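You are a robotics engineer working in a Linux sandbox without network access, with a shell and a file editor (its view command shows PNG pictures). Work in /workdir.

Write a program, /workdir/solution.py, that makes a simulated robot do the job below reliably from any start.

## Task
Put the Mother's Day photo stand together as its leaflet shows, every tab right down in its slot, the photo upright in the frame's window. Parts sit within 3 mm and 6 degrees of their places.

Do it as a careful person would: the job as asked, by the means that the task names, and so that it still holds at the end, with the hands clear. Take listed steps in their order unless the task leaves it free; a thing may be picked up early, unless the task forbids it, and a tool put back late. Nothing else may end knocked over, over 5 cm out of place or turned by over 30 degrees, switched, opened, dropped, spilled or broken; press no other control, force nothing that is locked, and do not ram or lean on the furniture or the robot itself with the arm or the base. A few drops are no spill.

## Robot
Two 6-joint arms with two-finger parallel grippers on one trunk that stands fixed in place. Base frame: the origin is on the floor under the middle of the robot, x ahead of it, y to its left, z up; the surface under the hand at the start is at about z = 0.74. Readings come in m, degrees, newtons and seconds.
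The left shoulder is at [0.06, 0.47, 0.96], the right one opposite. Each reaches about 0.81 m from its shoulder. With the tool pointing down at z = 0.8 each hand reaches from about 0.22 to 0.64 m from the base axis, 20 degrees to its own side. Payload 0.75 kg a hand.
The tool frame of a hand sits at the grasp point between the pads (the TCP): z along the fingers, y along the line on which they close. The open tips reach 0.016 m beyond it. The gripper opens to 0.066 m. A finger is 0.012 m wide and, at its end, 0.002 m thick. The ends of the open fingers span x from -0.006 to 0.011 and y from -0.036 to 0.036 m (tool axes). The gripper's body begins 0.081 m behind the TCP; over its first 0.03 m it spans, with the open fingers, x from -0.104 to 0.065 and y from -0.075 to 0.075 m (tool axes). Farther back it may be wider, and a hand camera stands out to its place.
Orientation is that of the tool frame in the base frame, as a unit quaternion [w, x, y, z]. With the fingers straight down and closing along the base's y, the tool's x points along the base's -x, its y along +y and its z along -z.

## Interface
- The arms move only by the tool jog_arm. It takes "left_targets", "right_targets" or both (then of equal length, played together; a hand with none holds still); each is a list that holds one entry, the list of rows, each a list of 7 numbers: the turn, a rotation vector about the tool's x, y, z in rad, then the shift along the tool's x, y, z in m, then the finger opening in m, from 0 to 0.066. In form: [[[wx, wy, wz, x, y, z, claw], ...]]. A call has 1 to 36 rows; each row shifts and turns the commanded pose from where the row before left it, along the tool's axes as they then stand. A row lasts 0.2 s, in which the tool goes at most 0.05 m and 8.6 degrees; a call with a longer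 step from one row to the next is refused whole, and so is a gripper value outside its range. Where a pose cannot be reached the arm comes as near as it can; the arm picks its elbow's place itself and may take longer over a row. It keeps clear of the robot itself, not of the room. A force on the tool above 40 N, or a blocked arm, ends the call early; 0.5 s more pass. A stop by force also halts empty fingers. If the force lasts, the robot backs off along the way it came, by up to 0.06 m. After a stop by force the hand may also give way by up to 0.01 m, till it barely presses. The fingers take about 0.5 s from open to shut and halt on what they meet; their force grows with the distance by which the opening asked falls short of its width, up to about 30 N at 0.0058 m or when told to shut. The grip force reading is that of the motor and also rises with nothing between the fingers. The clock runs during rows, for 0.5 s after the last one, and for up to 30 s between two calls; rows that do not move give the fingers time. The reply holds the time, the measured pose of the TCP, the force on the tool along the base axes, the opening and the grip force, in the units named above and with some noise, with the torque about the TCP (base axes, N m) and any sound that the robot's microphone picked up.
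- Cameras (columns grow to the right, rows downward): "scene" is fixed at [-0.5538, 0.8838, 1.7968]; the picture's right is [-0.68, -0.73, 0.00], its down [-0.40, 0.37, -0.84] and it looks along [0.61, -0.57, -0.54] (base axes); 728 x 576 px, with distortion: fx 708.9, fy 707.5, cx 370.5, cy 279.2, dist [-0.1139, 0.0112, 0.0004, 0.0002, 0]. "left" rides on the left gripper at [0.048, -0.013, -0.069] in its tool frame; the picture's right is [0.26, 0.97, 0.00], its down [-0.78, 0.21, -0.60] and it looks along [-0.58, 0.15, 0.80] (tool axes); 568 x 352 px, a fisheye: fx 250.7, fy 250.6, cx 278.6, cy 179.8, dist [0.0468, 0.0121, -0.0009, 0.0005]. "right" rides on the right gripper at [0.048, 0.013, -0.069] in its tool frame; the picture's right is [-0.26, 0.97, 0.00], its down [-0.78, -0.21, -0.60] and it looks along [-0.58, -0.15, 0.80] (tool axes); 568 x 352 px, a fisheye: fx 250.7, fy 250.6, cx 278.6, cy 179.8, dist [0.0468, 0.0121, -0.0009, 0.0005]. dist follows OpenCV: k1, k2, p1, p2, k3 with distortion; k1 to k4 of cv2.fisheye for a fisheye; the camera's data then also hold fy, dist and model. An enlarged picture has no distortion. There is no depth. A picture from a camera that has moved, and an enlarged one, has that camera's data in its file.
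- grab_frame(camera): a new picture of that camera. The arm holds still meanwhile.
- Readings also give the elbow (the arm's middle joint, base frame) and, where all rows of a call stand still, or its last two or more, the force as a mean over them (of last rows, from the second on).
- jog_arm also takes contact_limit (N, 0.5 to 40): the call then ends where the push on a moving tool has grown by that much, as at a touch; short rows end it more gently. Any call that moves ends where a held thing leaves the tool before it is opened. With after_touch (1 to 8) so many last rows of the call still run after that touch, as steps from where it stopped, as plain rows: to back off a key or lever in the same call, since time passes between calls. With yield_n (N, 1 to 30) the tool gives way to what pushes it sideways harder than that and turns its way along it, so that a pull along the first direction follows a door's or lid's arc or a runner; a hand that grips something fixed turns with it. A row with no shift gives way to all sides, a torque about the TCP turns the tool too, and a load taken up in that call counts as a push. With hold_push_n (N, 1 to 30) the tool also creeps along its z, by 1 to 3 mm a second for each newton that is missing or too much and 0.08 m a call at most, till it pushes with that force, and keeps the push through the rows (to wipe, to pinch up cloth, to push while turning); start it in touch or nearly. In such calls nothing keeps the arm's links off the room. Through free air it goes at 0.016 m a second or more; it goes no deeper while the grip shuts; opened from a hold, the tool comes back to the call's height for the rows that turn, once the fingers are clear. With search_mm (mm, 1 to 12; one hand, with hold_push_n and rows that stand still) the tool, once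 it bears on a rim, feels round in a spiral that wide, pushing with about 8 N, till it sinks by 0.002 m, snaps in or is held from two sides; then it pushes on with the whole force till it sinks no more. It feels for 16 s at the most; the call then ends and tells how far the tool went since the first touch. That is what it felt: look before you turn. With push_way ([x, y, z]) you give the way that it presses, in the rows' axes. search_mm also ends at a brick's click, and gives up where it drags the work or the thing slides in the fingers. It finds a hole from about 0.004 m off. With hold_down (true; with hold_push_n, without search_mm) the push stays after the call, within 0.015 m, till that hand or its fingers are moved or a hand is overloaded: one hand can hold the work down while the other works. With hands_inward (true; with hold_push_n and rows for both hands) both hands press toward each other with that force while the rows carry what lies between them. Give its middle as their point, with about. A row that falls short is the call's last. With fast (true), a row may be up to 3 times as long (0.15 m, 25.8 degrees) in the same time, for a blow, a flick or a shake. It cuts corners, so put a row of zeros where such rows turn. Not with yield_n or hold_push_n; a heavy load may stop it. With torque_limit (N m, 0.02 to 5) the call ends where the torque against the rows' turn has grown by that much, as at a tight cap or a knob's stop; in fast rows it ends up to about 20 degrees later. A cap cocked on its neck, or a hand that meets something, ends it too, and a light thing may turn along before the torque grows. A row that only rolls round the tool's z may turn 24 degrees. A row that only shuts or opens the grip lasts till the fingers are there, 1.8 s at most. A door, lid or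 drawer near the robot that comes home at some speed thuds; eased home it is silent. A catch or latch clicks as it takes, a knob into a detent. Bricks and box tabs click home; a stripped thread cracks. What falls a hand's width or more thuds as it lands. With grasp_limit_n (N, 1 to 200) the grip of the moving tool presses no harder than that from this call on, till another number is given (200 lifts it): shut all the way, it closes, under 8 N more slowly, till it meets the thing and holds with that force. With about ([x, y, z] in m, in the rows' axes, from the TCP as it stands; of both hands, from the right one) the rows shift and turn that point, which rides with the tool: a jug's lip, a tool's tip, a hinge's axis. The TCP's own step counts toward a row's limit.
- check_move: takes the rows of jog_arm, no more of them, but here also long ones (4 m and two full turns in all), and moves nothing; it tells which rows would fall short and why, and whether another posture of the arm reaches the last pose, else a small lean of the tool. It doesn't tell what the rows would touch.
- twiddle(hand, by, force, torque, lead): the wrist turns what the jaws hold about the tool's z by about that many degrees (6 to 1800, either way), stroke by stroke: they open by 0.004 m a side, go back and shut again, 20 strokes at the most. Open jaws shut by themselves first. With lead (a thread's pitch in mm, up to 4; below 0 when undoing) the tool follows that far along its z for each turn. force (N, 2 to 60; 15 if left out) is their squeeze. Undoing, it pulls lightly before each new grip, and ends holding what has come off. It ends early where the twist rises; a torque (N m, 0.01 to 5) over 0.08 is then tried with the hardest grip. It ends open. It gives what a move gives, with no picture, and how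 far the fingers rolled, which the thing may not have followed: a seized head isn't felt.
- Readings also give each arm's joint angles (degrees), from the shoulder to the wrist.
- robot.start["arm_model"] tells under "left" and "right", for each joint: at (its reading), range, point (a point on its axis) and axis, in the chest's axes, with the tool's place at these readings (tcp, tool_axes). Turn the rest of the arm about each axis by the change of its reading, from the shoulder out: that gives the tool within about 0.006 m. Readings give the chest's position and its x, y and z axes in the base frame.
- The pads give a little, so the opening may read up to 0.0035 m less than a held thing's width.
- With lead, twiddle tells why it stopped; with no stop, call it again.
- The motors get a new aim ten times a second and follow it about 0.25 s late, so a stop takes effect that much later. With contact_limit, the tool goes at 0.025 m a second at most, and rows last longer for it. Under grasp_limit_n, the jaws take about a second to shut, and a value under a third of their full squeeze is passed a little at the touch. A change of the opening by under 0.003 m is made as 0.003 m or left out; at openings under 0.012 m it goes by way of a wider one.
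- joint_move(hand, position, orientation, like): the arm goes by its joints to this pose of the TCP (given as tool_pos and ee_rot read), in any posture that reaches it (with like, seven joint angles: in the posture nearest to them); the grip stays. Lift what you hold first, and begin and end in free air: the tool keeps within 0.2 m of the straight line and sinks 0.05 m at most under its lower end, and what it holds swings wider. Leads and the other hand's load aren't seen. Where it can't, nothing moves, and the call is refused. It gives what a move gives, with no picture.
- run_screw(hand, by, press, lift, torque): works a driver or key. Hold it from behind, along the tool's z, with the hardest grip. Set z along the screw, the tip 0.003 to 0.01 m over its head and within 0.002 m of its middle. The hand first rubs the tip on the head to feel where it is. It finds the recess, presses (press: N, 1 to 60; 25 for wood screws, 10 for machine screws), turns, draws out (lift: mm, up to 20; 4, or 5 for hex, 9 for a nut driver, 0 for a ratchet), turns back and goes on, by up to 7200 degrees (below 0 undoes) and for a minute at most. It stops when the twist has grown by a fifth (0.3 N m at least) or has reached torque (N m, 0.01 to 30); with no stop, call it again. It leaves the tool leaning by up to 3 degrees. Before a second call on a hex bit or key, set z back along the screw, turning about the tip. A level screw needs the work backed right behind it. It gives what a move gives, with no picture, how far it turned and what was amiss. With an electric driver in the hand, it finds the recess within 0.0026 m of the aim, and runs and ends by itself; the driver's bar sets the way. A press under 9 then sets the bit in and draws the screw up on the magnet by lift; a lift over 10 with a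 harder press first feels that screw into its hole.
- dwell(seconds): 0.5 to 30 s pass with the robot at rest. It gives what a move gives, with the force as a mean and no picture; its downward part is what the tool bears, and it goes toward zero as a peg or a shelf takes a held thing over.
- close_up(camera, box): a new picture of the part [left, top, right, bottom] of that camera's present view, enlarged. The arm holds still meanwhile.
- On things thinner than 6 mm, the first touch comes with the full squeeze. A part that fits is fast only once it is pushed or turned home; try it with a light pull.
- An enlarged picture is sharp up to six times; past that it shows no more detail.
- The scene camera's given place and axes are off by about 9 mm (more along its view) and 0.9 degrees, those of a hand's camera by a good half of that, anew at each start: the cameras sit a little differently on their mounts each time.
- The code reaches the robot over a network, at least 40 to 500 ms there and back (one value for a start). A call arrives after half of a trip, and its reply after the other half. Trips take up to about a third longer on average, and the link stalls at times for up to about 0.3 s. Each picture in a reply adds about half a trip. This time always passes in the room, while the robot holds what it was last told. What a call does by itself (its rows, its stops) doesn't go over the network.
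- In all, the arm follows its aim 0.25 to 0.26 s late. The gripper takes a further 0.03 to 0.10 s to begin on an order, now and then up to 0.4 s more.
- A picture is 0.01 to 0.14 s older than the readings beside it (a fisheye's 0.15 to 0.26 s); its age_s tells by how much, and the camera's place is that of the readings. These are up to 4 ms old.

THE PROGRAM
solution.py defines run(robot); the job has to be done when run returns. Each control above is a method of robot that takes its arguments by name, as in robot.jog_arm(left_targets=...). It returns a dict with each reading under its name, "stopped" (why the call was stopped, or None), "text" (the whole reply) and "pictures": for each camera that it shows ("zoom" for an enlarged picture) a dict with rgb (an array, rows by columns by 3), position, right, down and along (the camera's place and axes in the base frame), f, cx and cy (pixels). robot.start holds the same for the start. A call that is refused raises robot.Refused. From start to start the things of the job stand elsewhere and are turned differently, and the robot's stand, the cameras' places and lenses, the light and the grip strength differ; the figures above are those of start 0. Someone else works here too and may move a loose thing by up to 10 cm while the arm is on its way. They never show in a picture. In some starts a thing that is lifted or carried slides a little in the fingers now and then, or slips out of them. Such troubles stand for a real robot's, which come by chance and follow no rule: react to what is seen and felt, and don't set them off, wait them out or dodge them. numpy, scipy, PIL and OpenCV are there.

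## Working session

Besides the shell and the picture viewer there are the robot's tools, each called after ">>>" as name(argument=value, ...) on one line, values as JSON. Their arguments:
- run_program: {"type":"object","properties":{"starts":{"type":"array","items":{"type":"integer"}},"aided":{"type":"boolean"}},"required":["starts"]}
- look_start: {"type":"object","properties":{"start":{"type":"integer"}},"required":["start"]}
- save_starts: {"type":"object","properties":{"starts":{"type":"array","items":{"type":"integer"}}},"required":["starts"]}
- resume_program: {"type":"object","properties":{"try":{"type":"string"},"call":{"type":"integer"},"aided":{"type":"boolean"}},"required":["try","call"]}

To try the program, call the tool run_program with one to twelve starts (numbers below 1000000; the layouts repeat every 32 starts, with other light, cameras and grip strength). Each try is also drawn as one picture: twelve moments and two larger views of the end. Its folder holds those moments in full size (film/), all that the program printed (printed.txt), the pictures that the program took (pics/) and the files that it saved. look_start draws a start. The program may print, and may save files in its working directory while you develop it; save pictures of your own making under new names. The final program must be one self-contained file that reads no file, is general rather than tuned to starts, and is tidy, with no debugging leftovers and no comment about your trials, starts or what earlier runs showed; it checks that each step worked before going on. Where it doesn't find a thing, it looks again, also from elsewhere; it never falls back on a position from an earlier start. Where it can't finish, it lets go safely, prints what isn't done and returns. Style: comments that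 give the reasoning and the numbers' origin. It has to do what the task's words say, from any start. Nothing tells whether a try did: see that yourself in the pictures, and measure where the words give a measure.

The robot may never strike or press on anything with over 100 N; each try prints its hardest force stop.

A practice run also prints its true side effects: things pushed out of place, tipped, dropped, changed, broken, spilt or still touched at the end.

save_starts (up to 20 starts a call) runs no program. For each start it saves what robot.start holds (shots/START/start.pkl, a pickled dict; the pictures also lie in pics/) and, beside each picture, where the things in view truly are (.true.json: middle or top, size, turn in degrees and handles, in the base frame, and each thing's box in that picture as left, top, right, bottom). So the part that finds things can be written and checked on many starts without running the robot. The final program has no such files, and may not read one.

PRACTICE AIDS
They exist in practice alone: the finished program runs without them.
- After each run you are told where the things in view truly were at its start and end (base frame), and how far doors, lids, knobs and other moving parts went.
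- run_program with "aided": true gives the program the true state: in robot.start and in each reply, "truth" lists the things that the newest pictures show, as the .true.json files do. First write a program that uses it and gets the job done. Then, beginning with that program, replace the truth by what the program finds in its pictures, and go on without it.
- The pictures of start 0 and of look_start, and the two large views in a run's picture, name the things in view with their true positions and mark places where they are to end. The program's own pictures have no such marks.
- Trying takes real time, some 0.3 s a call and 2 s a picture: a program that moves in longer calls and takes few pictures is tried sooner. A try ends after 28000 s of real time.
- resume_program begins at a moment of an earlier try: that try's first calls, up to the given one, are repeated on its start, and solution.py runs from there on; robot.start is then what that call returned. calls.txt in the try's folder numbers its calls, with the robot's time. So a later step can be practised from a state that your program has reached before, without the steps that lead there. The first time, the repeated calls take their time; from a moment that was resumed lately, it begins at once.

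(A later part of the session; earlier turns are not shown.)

```bash
cd /workdir && wc -l src/*.py && ls
```

```text
    18 src/e1.py
    24 src/e2.py
    18 src/e3.py
    32 src/e4.py
    22 src/e5.py
    65 src/exp2.py
    20 src/exp_lib.py
    24 src/kin0.py
    85 src/p0_head.py
   171 src/p1_shapes.py
   225 src/p2_kit.py
   444 src/p3_vision.py
   321 src/p4_arm.py
   136 src/p5_plan.py
   223 src/p6_bench.py
   357 src/p7_job.py
    23 src/x1.py
    21 src/x2.py
     8 src/x3.py
    36 src/x4.py
    15 src/x5.py
    68 src/z_dev.py
  2356 total
a.py
b.py
b1.py
b2.py
boot.py
build.py
c.py
cr.py
dev.py
ed.py
fing.pkl
g.py
k.py
kitp.py
ld.py
m1.py
m10.py
m11.py
m12.py
m13.py
m14.py
m15.py
m2.py
m3.py
m4.py
m5.py
m6.py
m7.py
m8.py
m9.py
mkseen.py
mock.py
n.sh
p.pkl
pics
pk.py
poses.pkl
poses2.pkl
poses3.pkl
q.py
replay.py
res.py
runs
seen
shots
solution.py
src
start0
stitch.py
sysid.pkl
t1.py
t2.py
t3.py
t4.py
t5.py
t6.py
t7.py
t8.py
t9.py
tools.py
v.py
view
```

```bash
cd /workdir && cat src/p0_head.py src/p4_arm.py
```

```text
"""Puts the Mother's Day photo stand together."""
import functools
import itertools

import cv2
import numpy as np
from scipy.optimize import least_squares
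from scipy.spatial import ConvexHull
from scipy.spatial.transform import Rotation

MM = 1e-3
DEG = np.pi / 180
X, Y, Z = np.eye(3)


class Trouble(Exception):
    """A step did not go as it should."""


# ---------------------------------------------------------------- poses

def pose(turn=None, at=(0, 0, 0)):
    """A 4x4 pose from a rotation matrix and a position."""
    out = np.eye(4)
    if turn is not None:
        out[:3, :3] = turn
    out[:3, 3] = at
    return out


def shift(by):
    return pose(None, by)


def rot(vector):
    """The rotation matrix of a rotation vector."""
    return cv2.Rodrigues(np.asarray(vector, float))[0]


def rotvec(turn):
    return Rotation.from_matrix(turn[:3, :3]).as_rotvec()


def motion(step):
    """The pose of a step: a rotation vector, then a shift."""
    return pose(rot(step[:3]), step[3:])


def motions(steps):
    """The same for many steps."""
    out = np.tile(np.eye(4), (len(steps), 1, 1))
    out[:, :3, :3], out[:, :3, 3] = Rotation.from_rotvec(steps[:, :3]).as_matrix(), steps[:, 3:]
    return out


def step_of(frame):
    return np.r_[rotvec(frame), frame[:3, 3]]


def inv(frame):
    return pose(frame[:3, :3].T, -frame[:3, :3].T @ frame[:3, 3])


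def apply(frame, points):
    return np.asarray(points) @ frame[:3, :3].T + frame[:3, 3]


def norm(vectors):
    return np.linalg.norm(vectors, axis=-1)


def unit(vectors):
    return vectors / (norm(vectors)[..., None] + 1e-12)


def spread(degrees, mm):
    """The covariance of a step with these standard deviations."""
    return np.diag(np.r_[np.ones(3) * degrees * DEG, np.ones(3) * mm * MM] ** 2)


def adjoint(frame):
    """Takes a small step given in the frame's axes to the axes that the frame is given in."""
    turn = frame[:3, :3]
    return np.block([[turn, np.zeros((3, 3))], [np.cross(frame[:3, 3], turn.T).T, turn]])



# ---------------------------------------------------------------- arms
# Link lengths in m, fitted to the joint and tool readings. All joints at zero stretch the arm upward.

UPPER_ARM, FOREARM, WRIST = np.array([0.05955, 0, 0.3]), 0.3, 0.19974
JOINT_AXES = np.array([Z, Y, Y, Z, Y, Z])
JOINT_PLACES = np.array([0 * Z, 0 * Z, UPPER_ARM, FOREARM * Z, 0 * Z, 0 * Z])
# Some degrees inside the joints' ranges, and off the straight elbow and wrist, where the posture could flip.
LOWEST, HIGHEST = np.array([[-110, -70, 28, -170, 10, -171], [110, 68, 146, 170, 121, 171]]) * DEG
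GRAIN = np.repeat([0.01 * DEG, 0.1 * MM], 3)  # the robot rounds each row to this


def rings(*sections):
    return Solid([(x, y, z) for z, xs, ys in sections for x in xs for y in ys], 'unknown')


# The robot's own parts in mm, from the task's figures and from each hand's pictures of the other.
FINGER_END = Shape(rings((16, (-2.5, 7.5), (0, 2)), (-29, (-15.5, 20.5), (2.5, 20))), pitch=1.5, margin=0.5)
FINGER_ROOT = Shape(rings((-29, (-15.5, 20.5), (2.5, 20)), (-44, (-27, 32), (3, 26)), (-81, (-27, 32), (0, 26))),
                    pitch=4, margin=3)
PALM = Shape(block((-33, 38), (-75, 75), (-115, -81), 'unknown'), block((-40, 40), (-48, 48), (-215, -115), 'unknown'),
             rings((-135, (-104, -30), (-23, 23)), (-81, (-104, -30), (-23, 23)), (-165, (-50, -30), (-23, 23))),
             block((35, 65), (-30, 30), (-108, -79), 'unknown'), pitch=6, margin=5)
FORE_LINK = Shape(lathe([(38, -20), (42, 320)], 'unknown', 6), pitch=14, margin=8)
UPPER_LINK = Shape(rings((160, (-30, 58), (-40, 40)), (320, (-25, 80), (-40, 40))), pitch=20, margin=8)  # outer half
DECK = Shape(block((-250, 177), (-610, 610), (700, 835), 'unknown'),
             *[lathe([(75, 835), (75, 990)], 'unknown', 8, 60, y) for y in (-470, 470)], pitch=500, margin=15)


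def joint_frames(joints):
    links = [pose(rot(axis * angle), place) for axis, place, angle in zip(JOINT_AXES, JOINT_PLACES, joints)]
    return list(itertools.accumulate(links, np.matmul))


def forward(joints):
    """The tool's pose as seen from the shoulder."""
    return joint_frames(joints)[-1] @ shift(Z * WRIST)


def jacobian(joints, frame):
    """The step, in the frame, that a turn of each joint makes."""
    return np.array([adjoint(inv(frame) @ link)[:, :3] @ axis
                     for link, axis in zip(joint_frames(joints), JOINT_AXES)]).T


def inverse(tools):
    """The joints for any number of tool poses; not a number where the wrist is out of reach."""
    wrist = tools[..., :3, 3] - tools[..., :3, 2] * WRIST
    upper, bend, far = norm(UPPER_ARM), np.arctan2(UPPER_ARM[0], UPPER_ARM[2]), norm(wrist)
    far = np.where((far < upper + FOREARM) & (far > 0.1), far, np.nan)
    waist = np.arctan2(wrist[..., 1], wrist[..., 0])
    shoulder = (np.arctan2(norm(wrist[..., :2]), wrist[..., 2]) - bend
                - np.arccos((upper ** 2 + far ** 2 - FOREARM ** 2) / (2 * upper * far)))
    elbow = np.arccos((far ** 2 - upper ** 2 - FOREARM ** 2) / (2 * upper * FOREARM)) + bend
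    outward, pitch = unit(wrist * (1, 1, 0)), (shoulder + elbow)[..., None]
    forearm = np.stack([outward * np.cos(pitch) - Z * np.sin(pitch), np.cross(Z, outward),
                        outward * np.sin(pitch) + Z * np.cos(pitch)], -2)
    rest = forearm @ tools[..., :3, :3]
    return np.stack([waist, shoulder, elbow, np.arctan2(rest[..., 1, 2], rest[..., 0, 2]),
                     np.arccos(rest[..., 2, 2].clip(-1, 1)), np.arctan2(rest[..., 2, 1], -rest[..., 2, 0])], -1)


def leeway(joints):
    """How far the joints are from their nearest limit; below zero where they can't be taken. The wrist has to stay
    0.18 m off the waist's axis, too, or the arm folds up against the trunk."""
    shoulder, elbow = joints[..., 1], joints[..., 2]
    out = UPPER_ARM[0] * np.cos(shoulder) + UPPER_ARM[2] * np.sin(shoulder) + FOREARM * np.sin(shoulder + elbow)
    room = np.minimum(joints - LOWEST, HIGHEST - joints).min(-1)
    return np.nan_to_num(np.minimum(room, (out - 0.18) / FOREARM), nan=-1)


def camera_pose(picture):
    axes = np.c_[picture['right'], picture['down'], picture['along']]
    return pose(Rotation.from_matrix(axes).as_matrix(), picture['position'])


class Calibration:
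    """Where an arm truly is, given its joint readings.

    Each joint reads some degrees off, and the shoulder and the camera sit some mm from their places. These 18
    errors are fitted to all the poses in which the hand's camera has found itself over the board."""

    DOUBT = np.r_[np.array([2, 1.5, 1.5, 3, 3, 3]) * DEG, [0.5 * DEG] * 3, [5 * MM] * 3,
                  [0.4 * DEG] * 3, np.array([25, 25, 4]) * MM]
    SCATTER = spread(0.08, 0.4)  # what the 18 errors leave unexplained

    def __init__(self, shoulder, lens):
        self.given = shoulder, lens
        self.sights = []
        self.cover = np.diag(self.DOUBT ** 2)
        self.take(np.zeros(18))

    def take(self, errors):
        self.errors, self.offsets = errors, errors[:6]
        self.lens, self.shoulder = self.given[1] @ motion(errors[6:12]), self.given[0] @ motion(errors[12:])

    def tool(self, joints):
        return self.shoulder @ forward(joints + self.offsets)

    def camera(self, joints):
        return self.tool(joints) @ self.lens

    def joints(self, tools):
        return inverse(inv(self.shoulder) @ tools) - self.offsets

    def slopes(self, joints):
        camera = forward(joints + self.offsets) @ self.lens
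        return np.c_[jacobian(joints + self.offsets, camera), np.eye(6), adjoint(inv(camera))]

    def doubt(self, joints):
        """The covariance of the camera's pose."""
        slopes = self.slopes(joints)
        return slopes @ self.cover @ slopes.T + self.SCATTER

    def learn(self, joints, camera, info):
        self.sights.append((joints, camera, np.linalg.solve(np.eye(6) + info @ self.SCATTER, info)))
        for wary in (False, True, True):
            stiffness, pull = np.diag(self.DOUBT ** -2), -self.errors / self.DOUBT ** 2
            for joints, camera, weight in self.sights:
                miss, slopes = step_of(inv(self.camera(joints)) @ camera), self.slopes(joints)
                weighted = slopes.T @ weight / (1 + wary * miss @ weight @ miss / 15)
                stiffness, pull = stiffness + weighted @ slopes, pull + weighted @ miss
            self.cover = np.linalg.inv(stiffness)
            self.take(self.errors + self.cover @ pull)


class Drive:
    """Leads an arm's joints to wanted readings.

    Friction leaves each joint short of its command, the shoulder by some 3 degrees when it lifts. So each
    command is set ahead by the lag expected for the way the joint is going. A Kalman filter learns these lags
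    from every free move, along with the commanded pose itself, which the robot doesn't tell."""

    def __init__(self, robot, side):
        self.robot, self.side = robot, side
        self.place = np.array([0.06, 0.47 if side == 'left' else -0.47, 0.96])
        self.read(robot.start)
        self.command, self.opening, self.ways = forward(self.joints), 0.066, np.zeros(6)
        # Each joint's friction, the sag of shoulder and elbow, and what the present posture adds to both.
        self.lags = np.r_[0.28, 1.35, 0.55, 0.15, 0.22, 0.2, 1.7, 0.45, np.zeros(12)] * DEG
        self.cover = np.diag(np.r_[[0.6 * DEG] * 3, [5 * MM] * 3, self.lags / 5 + 0.03 * DEG] ** 2)
        self.forget_posture()

    def forget_posture(self):
        self.lags[8:] = self.cover[14:] = self.cover[:, 14:] = 0
        self.cover[14:, 14:] = np.diag(np.tile([0.08, 0.2, 0.2, 0.1, 0.1, 0.15], 2) * DEG) ** 2

    def read(self, reply):
        """The joints read to 0.1 degree only, a mm at the tool; the tool's own reading makes them finer."""
        self.reply, self.width, self.squeeze = reply, reply[self.side + '_width'], reply[self.side + '_grip_force']
        self.force = np.array(reply[self.side + '_ft_force'])
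        signs = (-1, 1, 1, -1, 1, -1) if self.side == 'left' else 1
        joints = np.delete(reply[self.side + '_joint angles'], 2) * signs * DEG
        tool = forward(joints)[:3, 3]
        miss = reply[self.side + '_tool_pos'] - self.place - tool
        self.joints = joints + np.linalg.pinv(jacobian(joints, shift(tool))[3:]) @ miss

    @staticmethod
    def lag_terms(joints, ways):
        """How much of each of the lags shows in each joint. Those of shoulder and elbow grow with their load."""
        elbow = np.sin(joints[1] + joints[2])
        shoulder = max(0.6 * np.sin(joints[1] + 0.2) + 0.45 * elbow, 0.1)
        loads = np.diag([1, shoulder, elbow, 1, 1, 1])
        return np.c_[-loads * ways, loads[:, 1:3], -np.diag(ways), np.eye(6)]

    def follow(self, path, scatter):
        """Takes the joints through these readings, a row for each. `scatter` is by how many degrees the lags vary
        after such a move; it is None if the move may end in a touch, and so teaches nothing."""
        aims, last = [], self.joints
        for joints in path:
            self.ways = (self.ways + (joints - last) / (0.04 * DEG)).clip(-1, 1)  # a hair's breadth turns nothing
            aims.append(joints - self.lag_terms(joints, self.ways) @ self.lags)
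            last = joints
        self.send([forward(aim) for aim in aims + aims[-1:]])
        if scatter:
            self.learn(aims[-1], scatter * DEG)

    def send(self, commands):
        rows = []
        for command in commands:
            start, step = self.command, step_of(inv(self.command) @ command)
            count = int(max(norm(step[:3]) / (8 * DEG), norm(step[3:]) / 0.047)) + 1  # a row's limits
            for i in range(count):
                row = (step_of(inv(self.command) @ start @ motion(step * (i + 1) / count)) / GRAIN).round() * GRAIN
                self.command = self.command @ motion(row)
                rows.append([*row.tolist(), self.opening])
        for first in range(0, len(rows), 36):
            self.read(self.robot.jog_arm(**{self.side + '_targets': [rows[first:first + 36]]}))
            if self.reply['stopped'] or 'out of reach' in self.reply['text']:
                # The robot then takes the pose that it has got to as the commanded one.
                self.command = forward(self.joints)
                self.cover[:6, :6] += spread(1.5, 10)
                raise Trouble(f"the {self.side} arm stopped: {self.reply['stopped'] or 'out of reach'}")

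    def learn(self, aim, scatter):
        to_joints = np.linalg.inv(jacobian(aim, np.eye(4)))
        terms = self.lag_terms(self.joints, self.ways)
        slopes = np.c_[to_joints, terms]
        noise = to_joints @ spread(0, 0.7) @ to_joints.T + np.eye(6) * scatter ** 2  # it never lands twice alike
        self.cover[:6, :6] += spread(0.005, 0.05)
        gain = self.cover @ slopes.T @ np.linalg.inv(slopes @ self.cover @ slopes.T + noise)
        change = gain @ (self.joints - aim - terms @ self.lags).clip(-2 * DEG, 2 * DEG)
        self.cover -= gain @ slopes @ self.cover
        self.command, self.lags = motion(change[:6]) @ self.command, self.lags + change[6:]

    def relax(self):
        """Takes off any push: each joint's command goes to the middle of its friction."""
        self.ways = np.zeros(6)
        self.follow([self.joints], None)

    def set_fingers(self, opening, rows=4):
        self.opening = float(min(opening, 0.066))
        self.send([self.command] * rows)


class Arm:
    """One arm: its drive, its calibration, its shape, and the part that it holds."""

    def __init__(self, robot, side, board):
        self.robot, self.side, self.drive = robot, side, Drive(robot, side)
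        tool = shift(self.drive.place) @ forward(self.drive.joints)
        self.true = Calibration(inv(board) @ shift(self.drive.place),
                                inv(tool) @ camera_pose(robot.start['pictures'][side]))
        self.held, self.hold = None, None  # the part, and its pose in the tool's frame

    @property
    def joints(self):
        return self.drive.joints

    @property
    def tool(self):
        return self.true.tool(self.joints)

    def bodies(self, joints=None, opening=None):
        joints = self.joints if joints is None else joints
        frames = [self.true.shoulder @ frame for frame in joint_frames(joints + self.true.offsets)]
        return hand_bodies(frames[5] @ shift(Z * WRIST), self.drive.width if opening is None else opening) + [
            Body('forearm', FORE_LINK, frames[2]), Body('upper arm', UPPER_LINK, frames[1])]

    def loaded(self, joints):
        """The same with the part in the fingers."""
        load = [Body('load', self.held.shape, self.true.tool(joints) @ self.hold)] if self.held else []
        return self.bodies(joints) + load

    def reach(self, tools):
        joints = self.true.joints(tools)
        if np.any(leeway(joints) < -4 * DEG):
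            raise Trouble(f'the {self.side} arm does not reach there')
        return joints

    def glide(self, *tools, step=0.006, touching=False):
        self.drive.follow(self.reach(line(self.tool, *tools, step=step)), None if touching else 0.08)

    def caution(self, joints):
        """How far to keep off things: the arm trails its path, and its calibration may be off."""
        return min(0.012 + 2 * np.sqrt(np.trace(self.true.doubt(joints)[3:, 3:])), 0.05)

    def travel(self, stops):
        """Runs the joints from each of these postures to the next, easing off and in."""
        path = []
        for start, end in zip(stops, stops[1:]):
            count = int(sweep(start, end) / 0.03) + 3
            path += [start + (end - start) * (1 - np.cos(np.pi * (i + 1) / count)) / 2 for i in range(count)]
        self.drive.forget_posture()
        self.drive.follow(path, 0.35)


def hand_bodies(tool, opening):
    fingers = [tool @ pose(np.diag([side, side, 1]), (FINGERTIP[0] * (1 - side), side * opening / 2, 0))
               for side in (1, -1)]
    return [Body('finger', shape, at) for shape in (FINGER_END, FINGER_ROOT) for at in fingers] + [
        Body('palm', PALM, tool)]


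def line(*tools, step):
    """The tool's poses, row by row, along straight lines from the first of these through the others."""
    stages = []
    for last, tool in zip(tools, tools[1:]):
        move = step_of(inv(last) @ tool)
        count = int(max(norm(move[3:]), norm(move[:3]) * 0.15) / step) + 1
        stages += [last @ motion(move * (i + 1) / count) for i in range(count)]
        stages += stages[-1:] * 2 * (tool is not tools[-1])  # the arm is late; don't cut the corner
    return np.array(stages)


def sweep(start, end):
    """Roughly the longest way that any point of the arm goes between two postures."""
    return norm((end - start) * (0.7, 0.7, 0.5, 0.25, 0.3, 0.2))


def route(arm, goal, obstacles):
    """Postures between which the joints can run straight. If the direct way is blocked, the arm is raised and
    drawn in at either end, by more and more, and at last by steps at random."""
    ends, caution = (arm.joints, goal), arm.caution(goal)
    gaps = [clearance(arm.loaded(end), obstacles, caution) - 2 * MM for end in ends]

    def clear(start, end):
        count = int(sweep(start, end) / 0.012) + 2
        for joints in np.random.default_rng(0).permutation(np.linspace(start, end, count)):
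            # Less room will do close to an end that has less.
            need = min(caution, *[gap + sweep(joints, end) / 8 for gap, end in zip(gaps, ends)])
            if clearance(arm.loaded(joints), obstacles, need) < need:
                return False
        return True

    random = np.random.default_rng(0)
    lifts = [(0, -up, fold, 0, 0, 0) for up, fold in ((8, 0), (12, 12), (18, 0), (25, 20), (35, 5), (45, 45), (60, 35))]
    steps = np.r_[lifts, random.normal((0, -8, 6, 0, 0, 0), (12, 10, 14, 25, 20, 25), (150, 6))
                  * random.uniform(0.2, 1.5, (150, 1))] * DEG
    ways = [[ends[0]]], [[goal]]
    if clear(*ends):
        return list(ends)
    for (index, step), side in itertools.product(enumerate(steps), ways):
        way = side[random.integers(len(side)) if index >= len(lifts) else 0]
        joints = (way[-1] + step).clip(LOWEST, HIGHEST)
        if leeway(joints) >= 0 and clear(way[-1], joints):
            side.append(way + [joints])
            if clear(ways[0][-1][-1], ways[1][-1][-1]):
                return ways[0][-1] + ways[1][-1][::-1]
    return None
```

```bash
cd /workdir && cat src/p6_bench.py
```

```text
# ---------------------------------------------------------------- looking

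PARKED = np.array([0, -25, 115, 0, 70, 0]) * DEG  # drawn in and high up, beside the mat

UNSEEN = [Body('loose parts', ROOM[0].shape, shift(Z * 0.09))]  # a rose on end is that high

# Places (x, y) that each hand looks at in turn. The first ones have many edges round them.
SURVEY = {'left': [(0, 60), (-40, 200), (-60, 0), (70, 130), (-140, 120), (70, 20), (-130, 300), (-20, -60)],
          'right': [(0, -100), (-50, -230), (-60, -20), (70, -130), (-140, -150), (40, -360), (-130, -370), (-20, 50)]}


class Bench:
    """What is known of the table, the parts and the arms, and the ways of looking at them."""

    def __init__(self, robot):
        self.robot, self.parts, self.random = robot, kit(), np.random.default_rng(0)
        self.base = self.parts[0]
        self.place_robot(np.eye(4))

    def place_robot(self, board):
        self.arms = [Arm(self.robot, side, board) for side in ('left', 'right')]
        self.room = ROOM + [Body('deck', DECK, inv(board))]

    def other(self, arm):
        return self.arms[arm is self.arms[0]]

    def things(self, *without):
        """All that stands still."""
        held = [arm.held for arm in self.arms]
        return BOARD + self.room + [part for part in self.parts if part.known and part not in (*held, *without)]

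    def obstacles(self, arm, *without):
        other = self.other(arm)
        return self.things(*without) + other.loaded(other.joints)

    def go(self, arm, postures, more=()):
        """Takes the first of the postures that has room and a free way to it. `more` is space to keep out of, or to
        get out of."""
        obstacles = self.obstacles(arm)
        roomy = (joints for joints in postures
                 if clearance(arm.loaded(joints), obstacles + list(more), 0.1) > arm.caution(joints))
        obstacles += [body for body in more if clearance(arm.loaded(arm.joints), [body]) > 0.01]
        for joints in itertools.islice(roomy, 8):
            stops = route(arm, joints, obstacles)
            if stops:
                return arm.travel(stops)
        raise Trouble(f'the {arm.side} arm has no free way')

    def go_to(self, arm, tool):
        stops = route(arm, arm.reach(tool), self.obstacles(arm))
        if not stops:
            raise Trouble(f'the {arm.side} arm has no free way')
        arm.travel(stops)

    def park(self, arm):
        if sweep(arm.joints, PARKED) > 0.05:
            self.go(arm, [PARKED])

    def find_room(self):
        """Finds the board and the leaflet, to a few cm, with the scene camera."""
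        data = self.robot.start['pictures']['scene']
        for _ in range(3):
            view = View([Picture(data)], camera_pose(data), self.arms[0].bodies() + self.arms[1].bodies() + self.room[-1:])
            seen = find_board(view, self.parts)
            if seen:
                board = view.pose @ inv(seen.pose)  # any tilt in this is the camera's
                self.place_robot(pose(rot(rotvec(board) * Z), apply(board, Z * MAT_TOP * MM) * (1, 1, 0)))
                self.room += find_leaflet([seen], self.things())
                return
            data = self.robot.grab_frame(camera='scene')['pictures']['scene']
        raise Trouble('the board was not found')

    def look(self, arm, points=None):
        """A view from a hand's camera, with a close-up of the points if there are any. The camera finds its own
        pose from the board's edges, and the arm's calibration learns from that."""
        wide = Picture(self.robot.grab_frame(camera=arm.side)['pictures'][arm.side])
        view = View([wide], arm.true.camera(arm.joints), self.robot_parts(arm))
        view.balance(self.things())
        doubt = 2 * arm.true.doubt(arm.joints)
        if len(arm.true.sights) < 4:  # the base slides when parts are put in, so it is a landmark only at first
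            view = lock_on(view, self.things(), doubt)
            for doubt in spread(2, 10), spread(0.7, 4):
                fit = self.find_camera(view, BOARD + [self.base], doubt)
        else:
            fit = self.find_camera(view, BOARD, doubt)
        if fit:
            arm.true.learn(arm.joints, view.pose, fit.info)
        view.robot_parts = self.robot_parts(arm)
        if points is not None:
            view.pictures += self.close_up(arm, view, points).pictures
        return view

    def close_up(self, arm, view, points):
        """A new, enlarged view of the points, from where the arm has taken a wide one."""
        wide, pictures = view.pictures[0], []
        box = wide.box_round(apply(inv(view.pose), points))
        if box:
            pictures = [Picture(self.robot.close_up(camera=arm.side, box=box)['pictures']['zoom'])]
            pictures[0].tint = wide.tint
        return View(pictures, view.pose, self.robot_parts(arm))

    def robot_parts(self, arm):
        """What the arm's camera may see of the robot."""
        return arm.bodies()[:4] + self.other(arm).bodies()

    def scenery(self):
        return self.things() + [arm.held for arm in self.arms if arm.held]

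    def find_camera(self, view, landmarks, doubt):
        """Corrects the view's pose. Right fits find some 90 % of the edges, wrong ones under 50 %."""
        fit = Fit([view], landmarks, self.scenery(), view.pose, doubt)
        if fit.share < 0.6:
            return None
        view.pose = inv(fit.moved) @ view.pose
        return fit

    def survey(self):
        """Looks the table over with both hands, in the postures about which their calibration knows least."""
        views = [self.look(arm) for arm in self.arms]
        for arm in self.arms:
            self.park(self.other(arm))
            for x, y in SURVEY[arm.side]:
                places = viewpoints(arm, spot(x, y, MAT_TOP)[:3, 3], (0.2, 0.36), (45, 90), self.random, 60)
                postures = [self.random.choice(postures) for _, postures in places]
                self.go(arm, sorted(postures, key=lambda joints: -np.linalg.det(arm.true.doubt(joints))), UNSEEN)
                views.append(self.look(arm))
        return views

    def find(self, parts, views):
        """Seeks the parts all over the table in these views. The likeliest sighting is given out first, so that
        no part is taken for another."""
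        bodies = self.things()
        evidence = [Evidence(view, view.pictures[0], bodies) for view in views]
        places = lattice(range(-250, 300, 8), range(-620, 600, 8), 0, [0])
        above = Z * 8  # so high that the rays are as good as plumb
        rays = unit(places[:, :3, 3] + Z * MAT_TOP * MM - above)
        places[:, :3, 3] = above + rays * cast(BOARD + ROOM[:1] + [self.base], above, rays)[0][:, None]
        found = [(*sighting, kind) for kind in dict.fromkeys(part.kind for part in parts)
                 for sighting in sightings(kind, evidence, bodies, places)]
        for merit, at, kind in sorted(found, key=lambda sighting: -sighting[0]):
            missing = [part for part in parts if part.kind is kind and not part.known]
            if missing and merit > 0.1 and all(norm(part.middle - apply(at, kind.middle)) > 0.014
                                                for part in self.parts if part.known):
                missing[0].put(at)
                missing[0].known = True

    def move(self, part, by):
        """Notes that a part has moved, and with it all that sits in it."""
        part.put(by @ part.pose)
        for guest in self.parts:
            if guest.socket and guest.socket.host is part:
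                self.move(guest, by)

    def measure(self, part, views, doubt, frame=None):
        """Fits the part's pose to the views, from a guess with this doubt in this frame (else the board's axes at
        the part's origin). Tells whether the part was seen there, or gives None if it would be hidden."""
        frame = shift(part.pose[:3, 3]) if frame is None else frame
        if part.kind.round:  # its spin doesn't show
            axis = part.pose[:3, 2] @ frame[:3, :3]
            across = np.eye(3) - 0.99 * np.outer(axis, axis)
            doubt[:3, :3] = across @ doubt[:3, :3] @ across
        fit = Fit(views, [part], self.scenery(), frame, doubt, spacing=5)
        seen = bool(fit.share > (0.45 if part.kind.round else 0.55)) if fit.count > 12 else None
        if seen:
            self.move(part, fit.moved)
        return seen

    def watch(self, arm, sets, more, unlike=(), heights=(8, 60)):
        """Brings the arm's camera to where it sees most of each of these sets of points. One picture tells distance
        to a few mm only, so a further one should look across the lines of sight of the views that it is `unlike`."""
        target, bodies, rated = np.vstack(sets).mean(0), self.scenery() + self.other(arm).bodies(), []
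        for place, postures in viewpoints(arm, target, (0.13, 0.36), heights, self.random, 200):
            merit = 3 * np.mean([np.sqrt(in_sight(place, points, bodies).mean()) for points in sets])
            merit -= 2 * norm(place - target)
            merit += 3 * min([0.75] + [norm(np.cross(unit(view.pose[:3, 3] - target), unit(place - target)))
                                       for view in unlike])
            rated += [(merit - 0.4 * sweep(joints, arm.joints), joints) for joints in postures]
        self.go(arm, [joints for _, joints in sorted(rated, key=lambda pair: -pair[0])], more)

    def look_round(self, points, count=3):
        """Views of some points from several sides, by the nearer hand."""
        arm, views = min(self.arms, key=lambda arm: norm(arm.true.shoulder[:3, 3] - points.mean(0))), []
        self.park(self.other(arm))
        for _ in range(count):
            self.watch(arm, [points[::len(points) // 40 + 1]], UNSEEN, views, (15, 85))
            views.append(self.look(arm, np.r_[points, points.mean(0) + np.r_[np.eye(3), -np.eye(3)] * 0.045]))
        return views

    def fills_window(self, photo):
        """Down in its pocket the photo shows no edge. Its grass then fills the foot of the window, and has far less
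        blue in it than the frame's back or the photo's white border."""
        points = apply(photo.pose, np.array([(-1.3, y, 14) for y in range(-4, 22, 2)]) * MM)
        view, = self.look_round(points, 1)
        picture = view.pictures[-1]
        tones = tone(picture.sample(picture.project(apply(inv(view.pose), points))[None]))[0] - picture.tint
        note('window', np.median(tones, 0))  #D
        return np.median(tones[:, 2]) < -0.2

    def locate(self, part):
        """Makes sure of where a part is: it looks where the part should be, then round there, then everywhere."""
        if part is self.base:
            self.measure(part, self.look_round(apply(part.pose, part.shape.dots), 2), level_spread(5, 8))
        elif part.kind is PHOTO and norm(part.pose[:3, 3] - part.home.seat[:3, 3]) < 0.01 and self.fills_window(part):
            part.put(part.home.seat)
        elif part.known:
            views = self.look_round(apply(part.pose, part.shape.dots))
            self.measure(self.base, views, level_spread(1.5, 3))
            part.settle()
            if not (part.socket and self.measure(part, views, spread(2, 1.5))):
                # Roses creep, so loose neighbours are sought anew as well.
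                loose = [part] + [other for other in self.parts[1:] if other is not part and other.known
                                  and not other.socket and norm(other.middle - part.middle) < 0.09]
                for each in loose:
                    each.known, each.socket = False, None
                self.find(loose, views)
                for other in loose[1:]:
                    other.known = True
        if not part.known:
            self.find([part], self.survey())
            raise Trouble(f"the {part.name} is {'elsewhere' if part.known else 'nowhere to be seen'}")
        part.settle()
```

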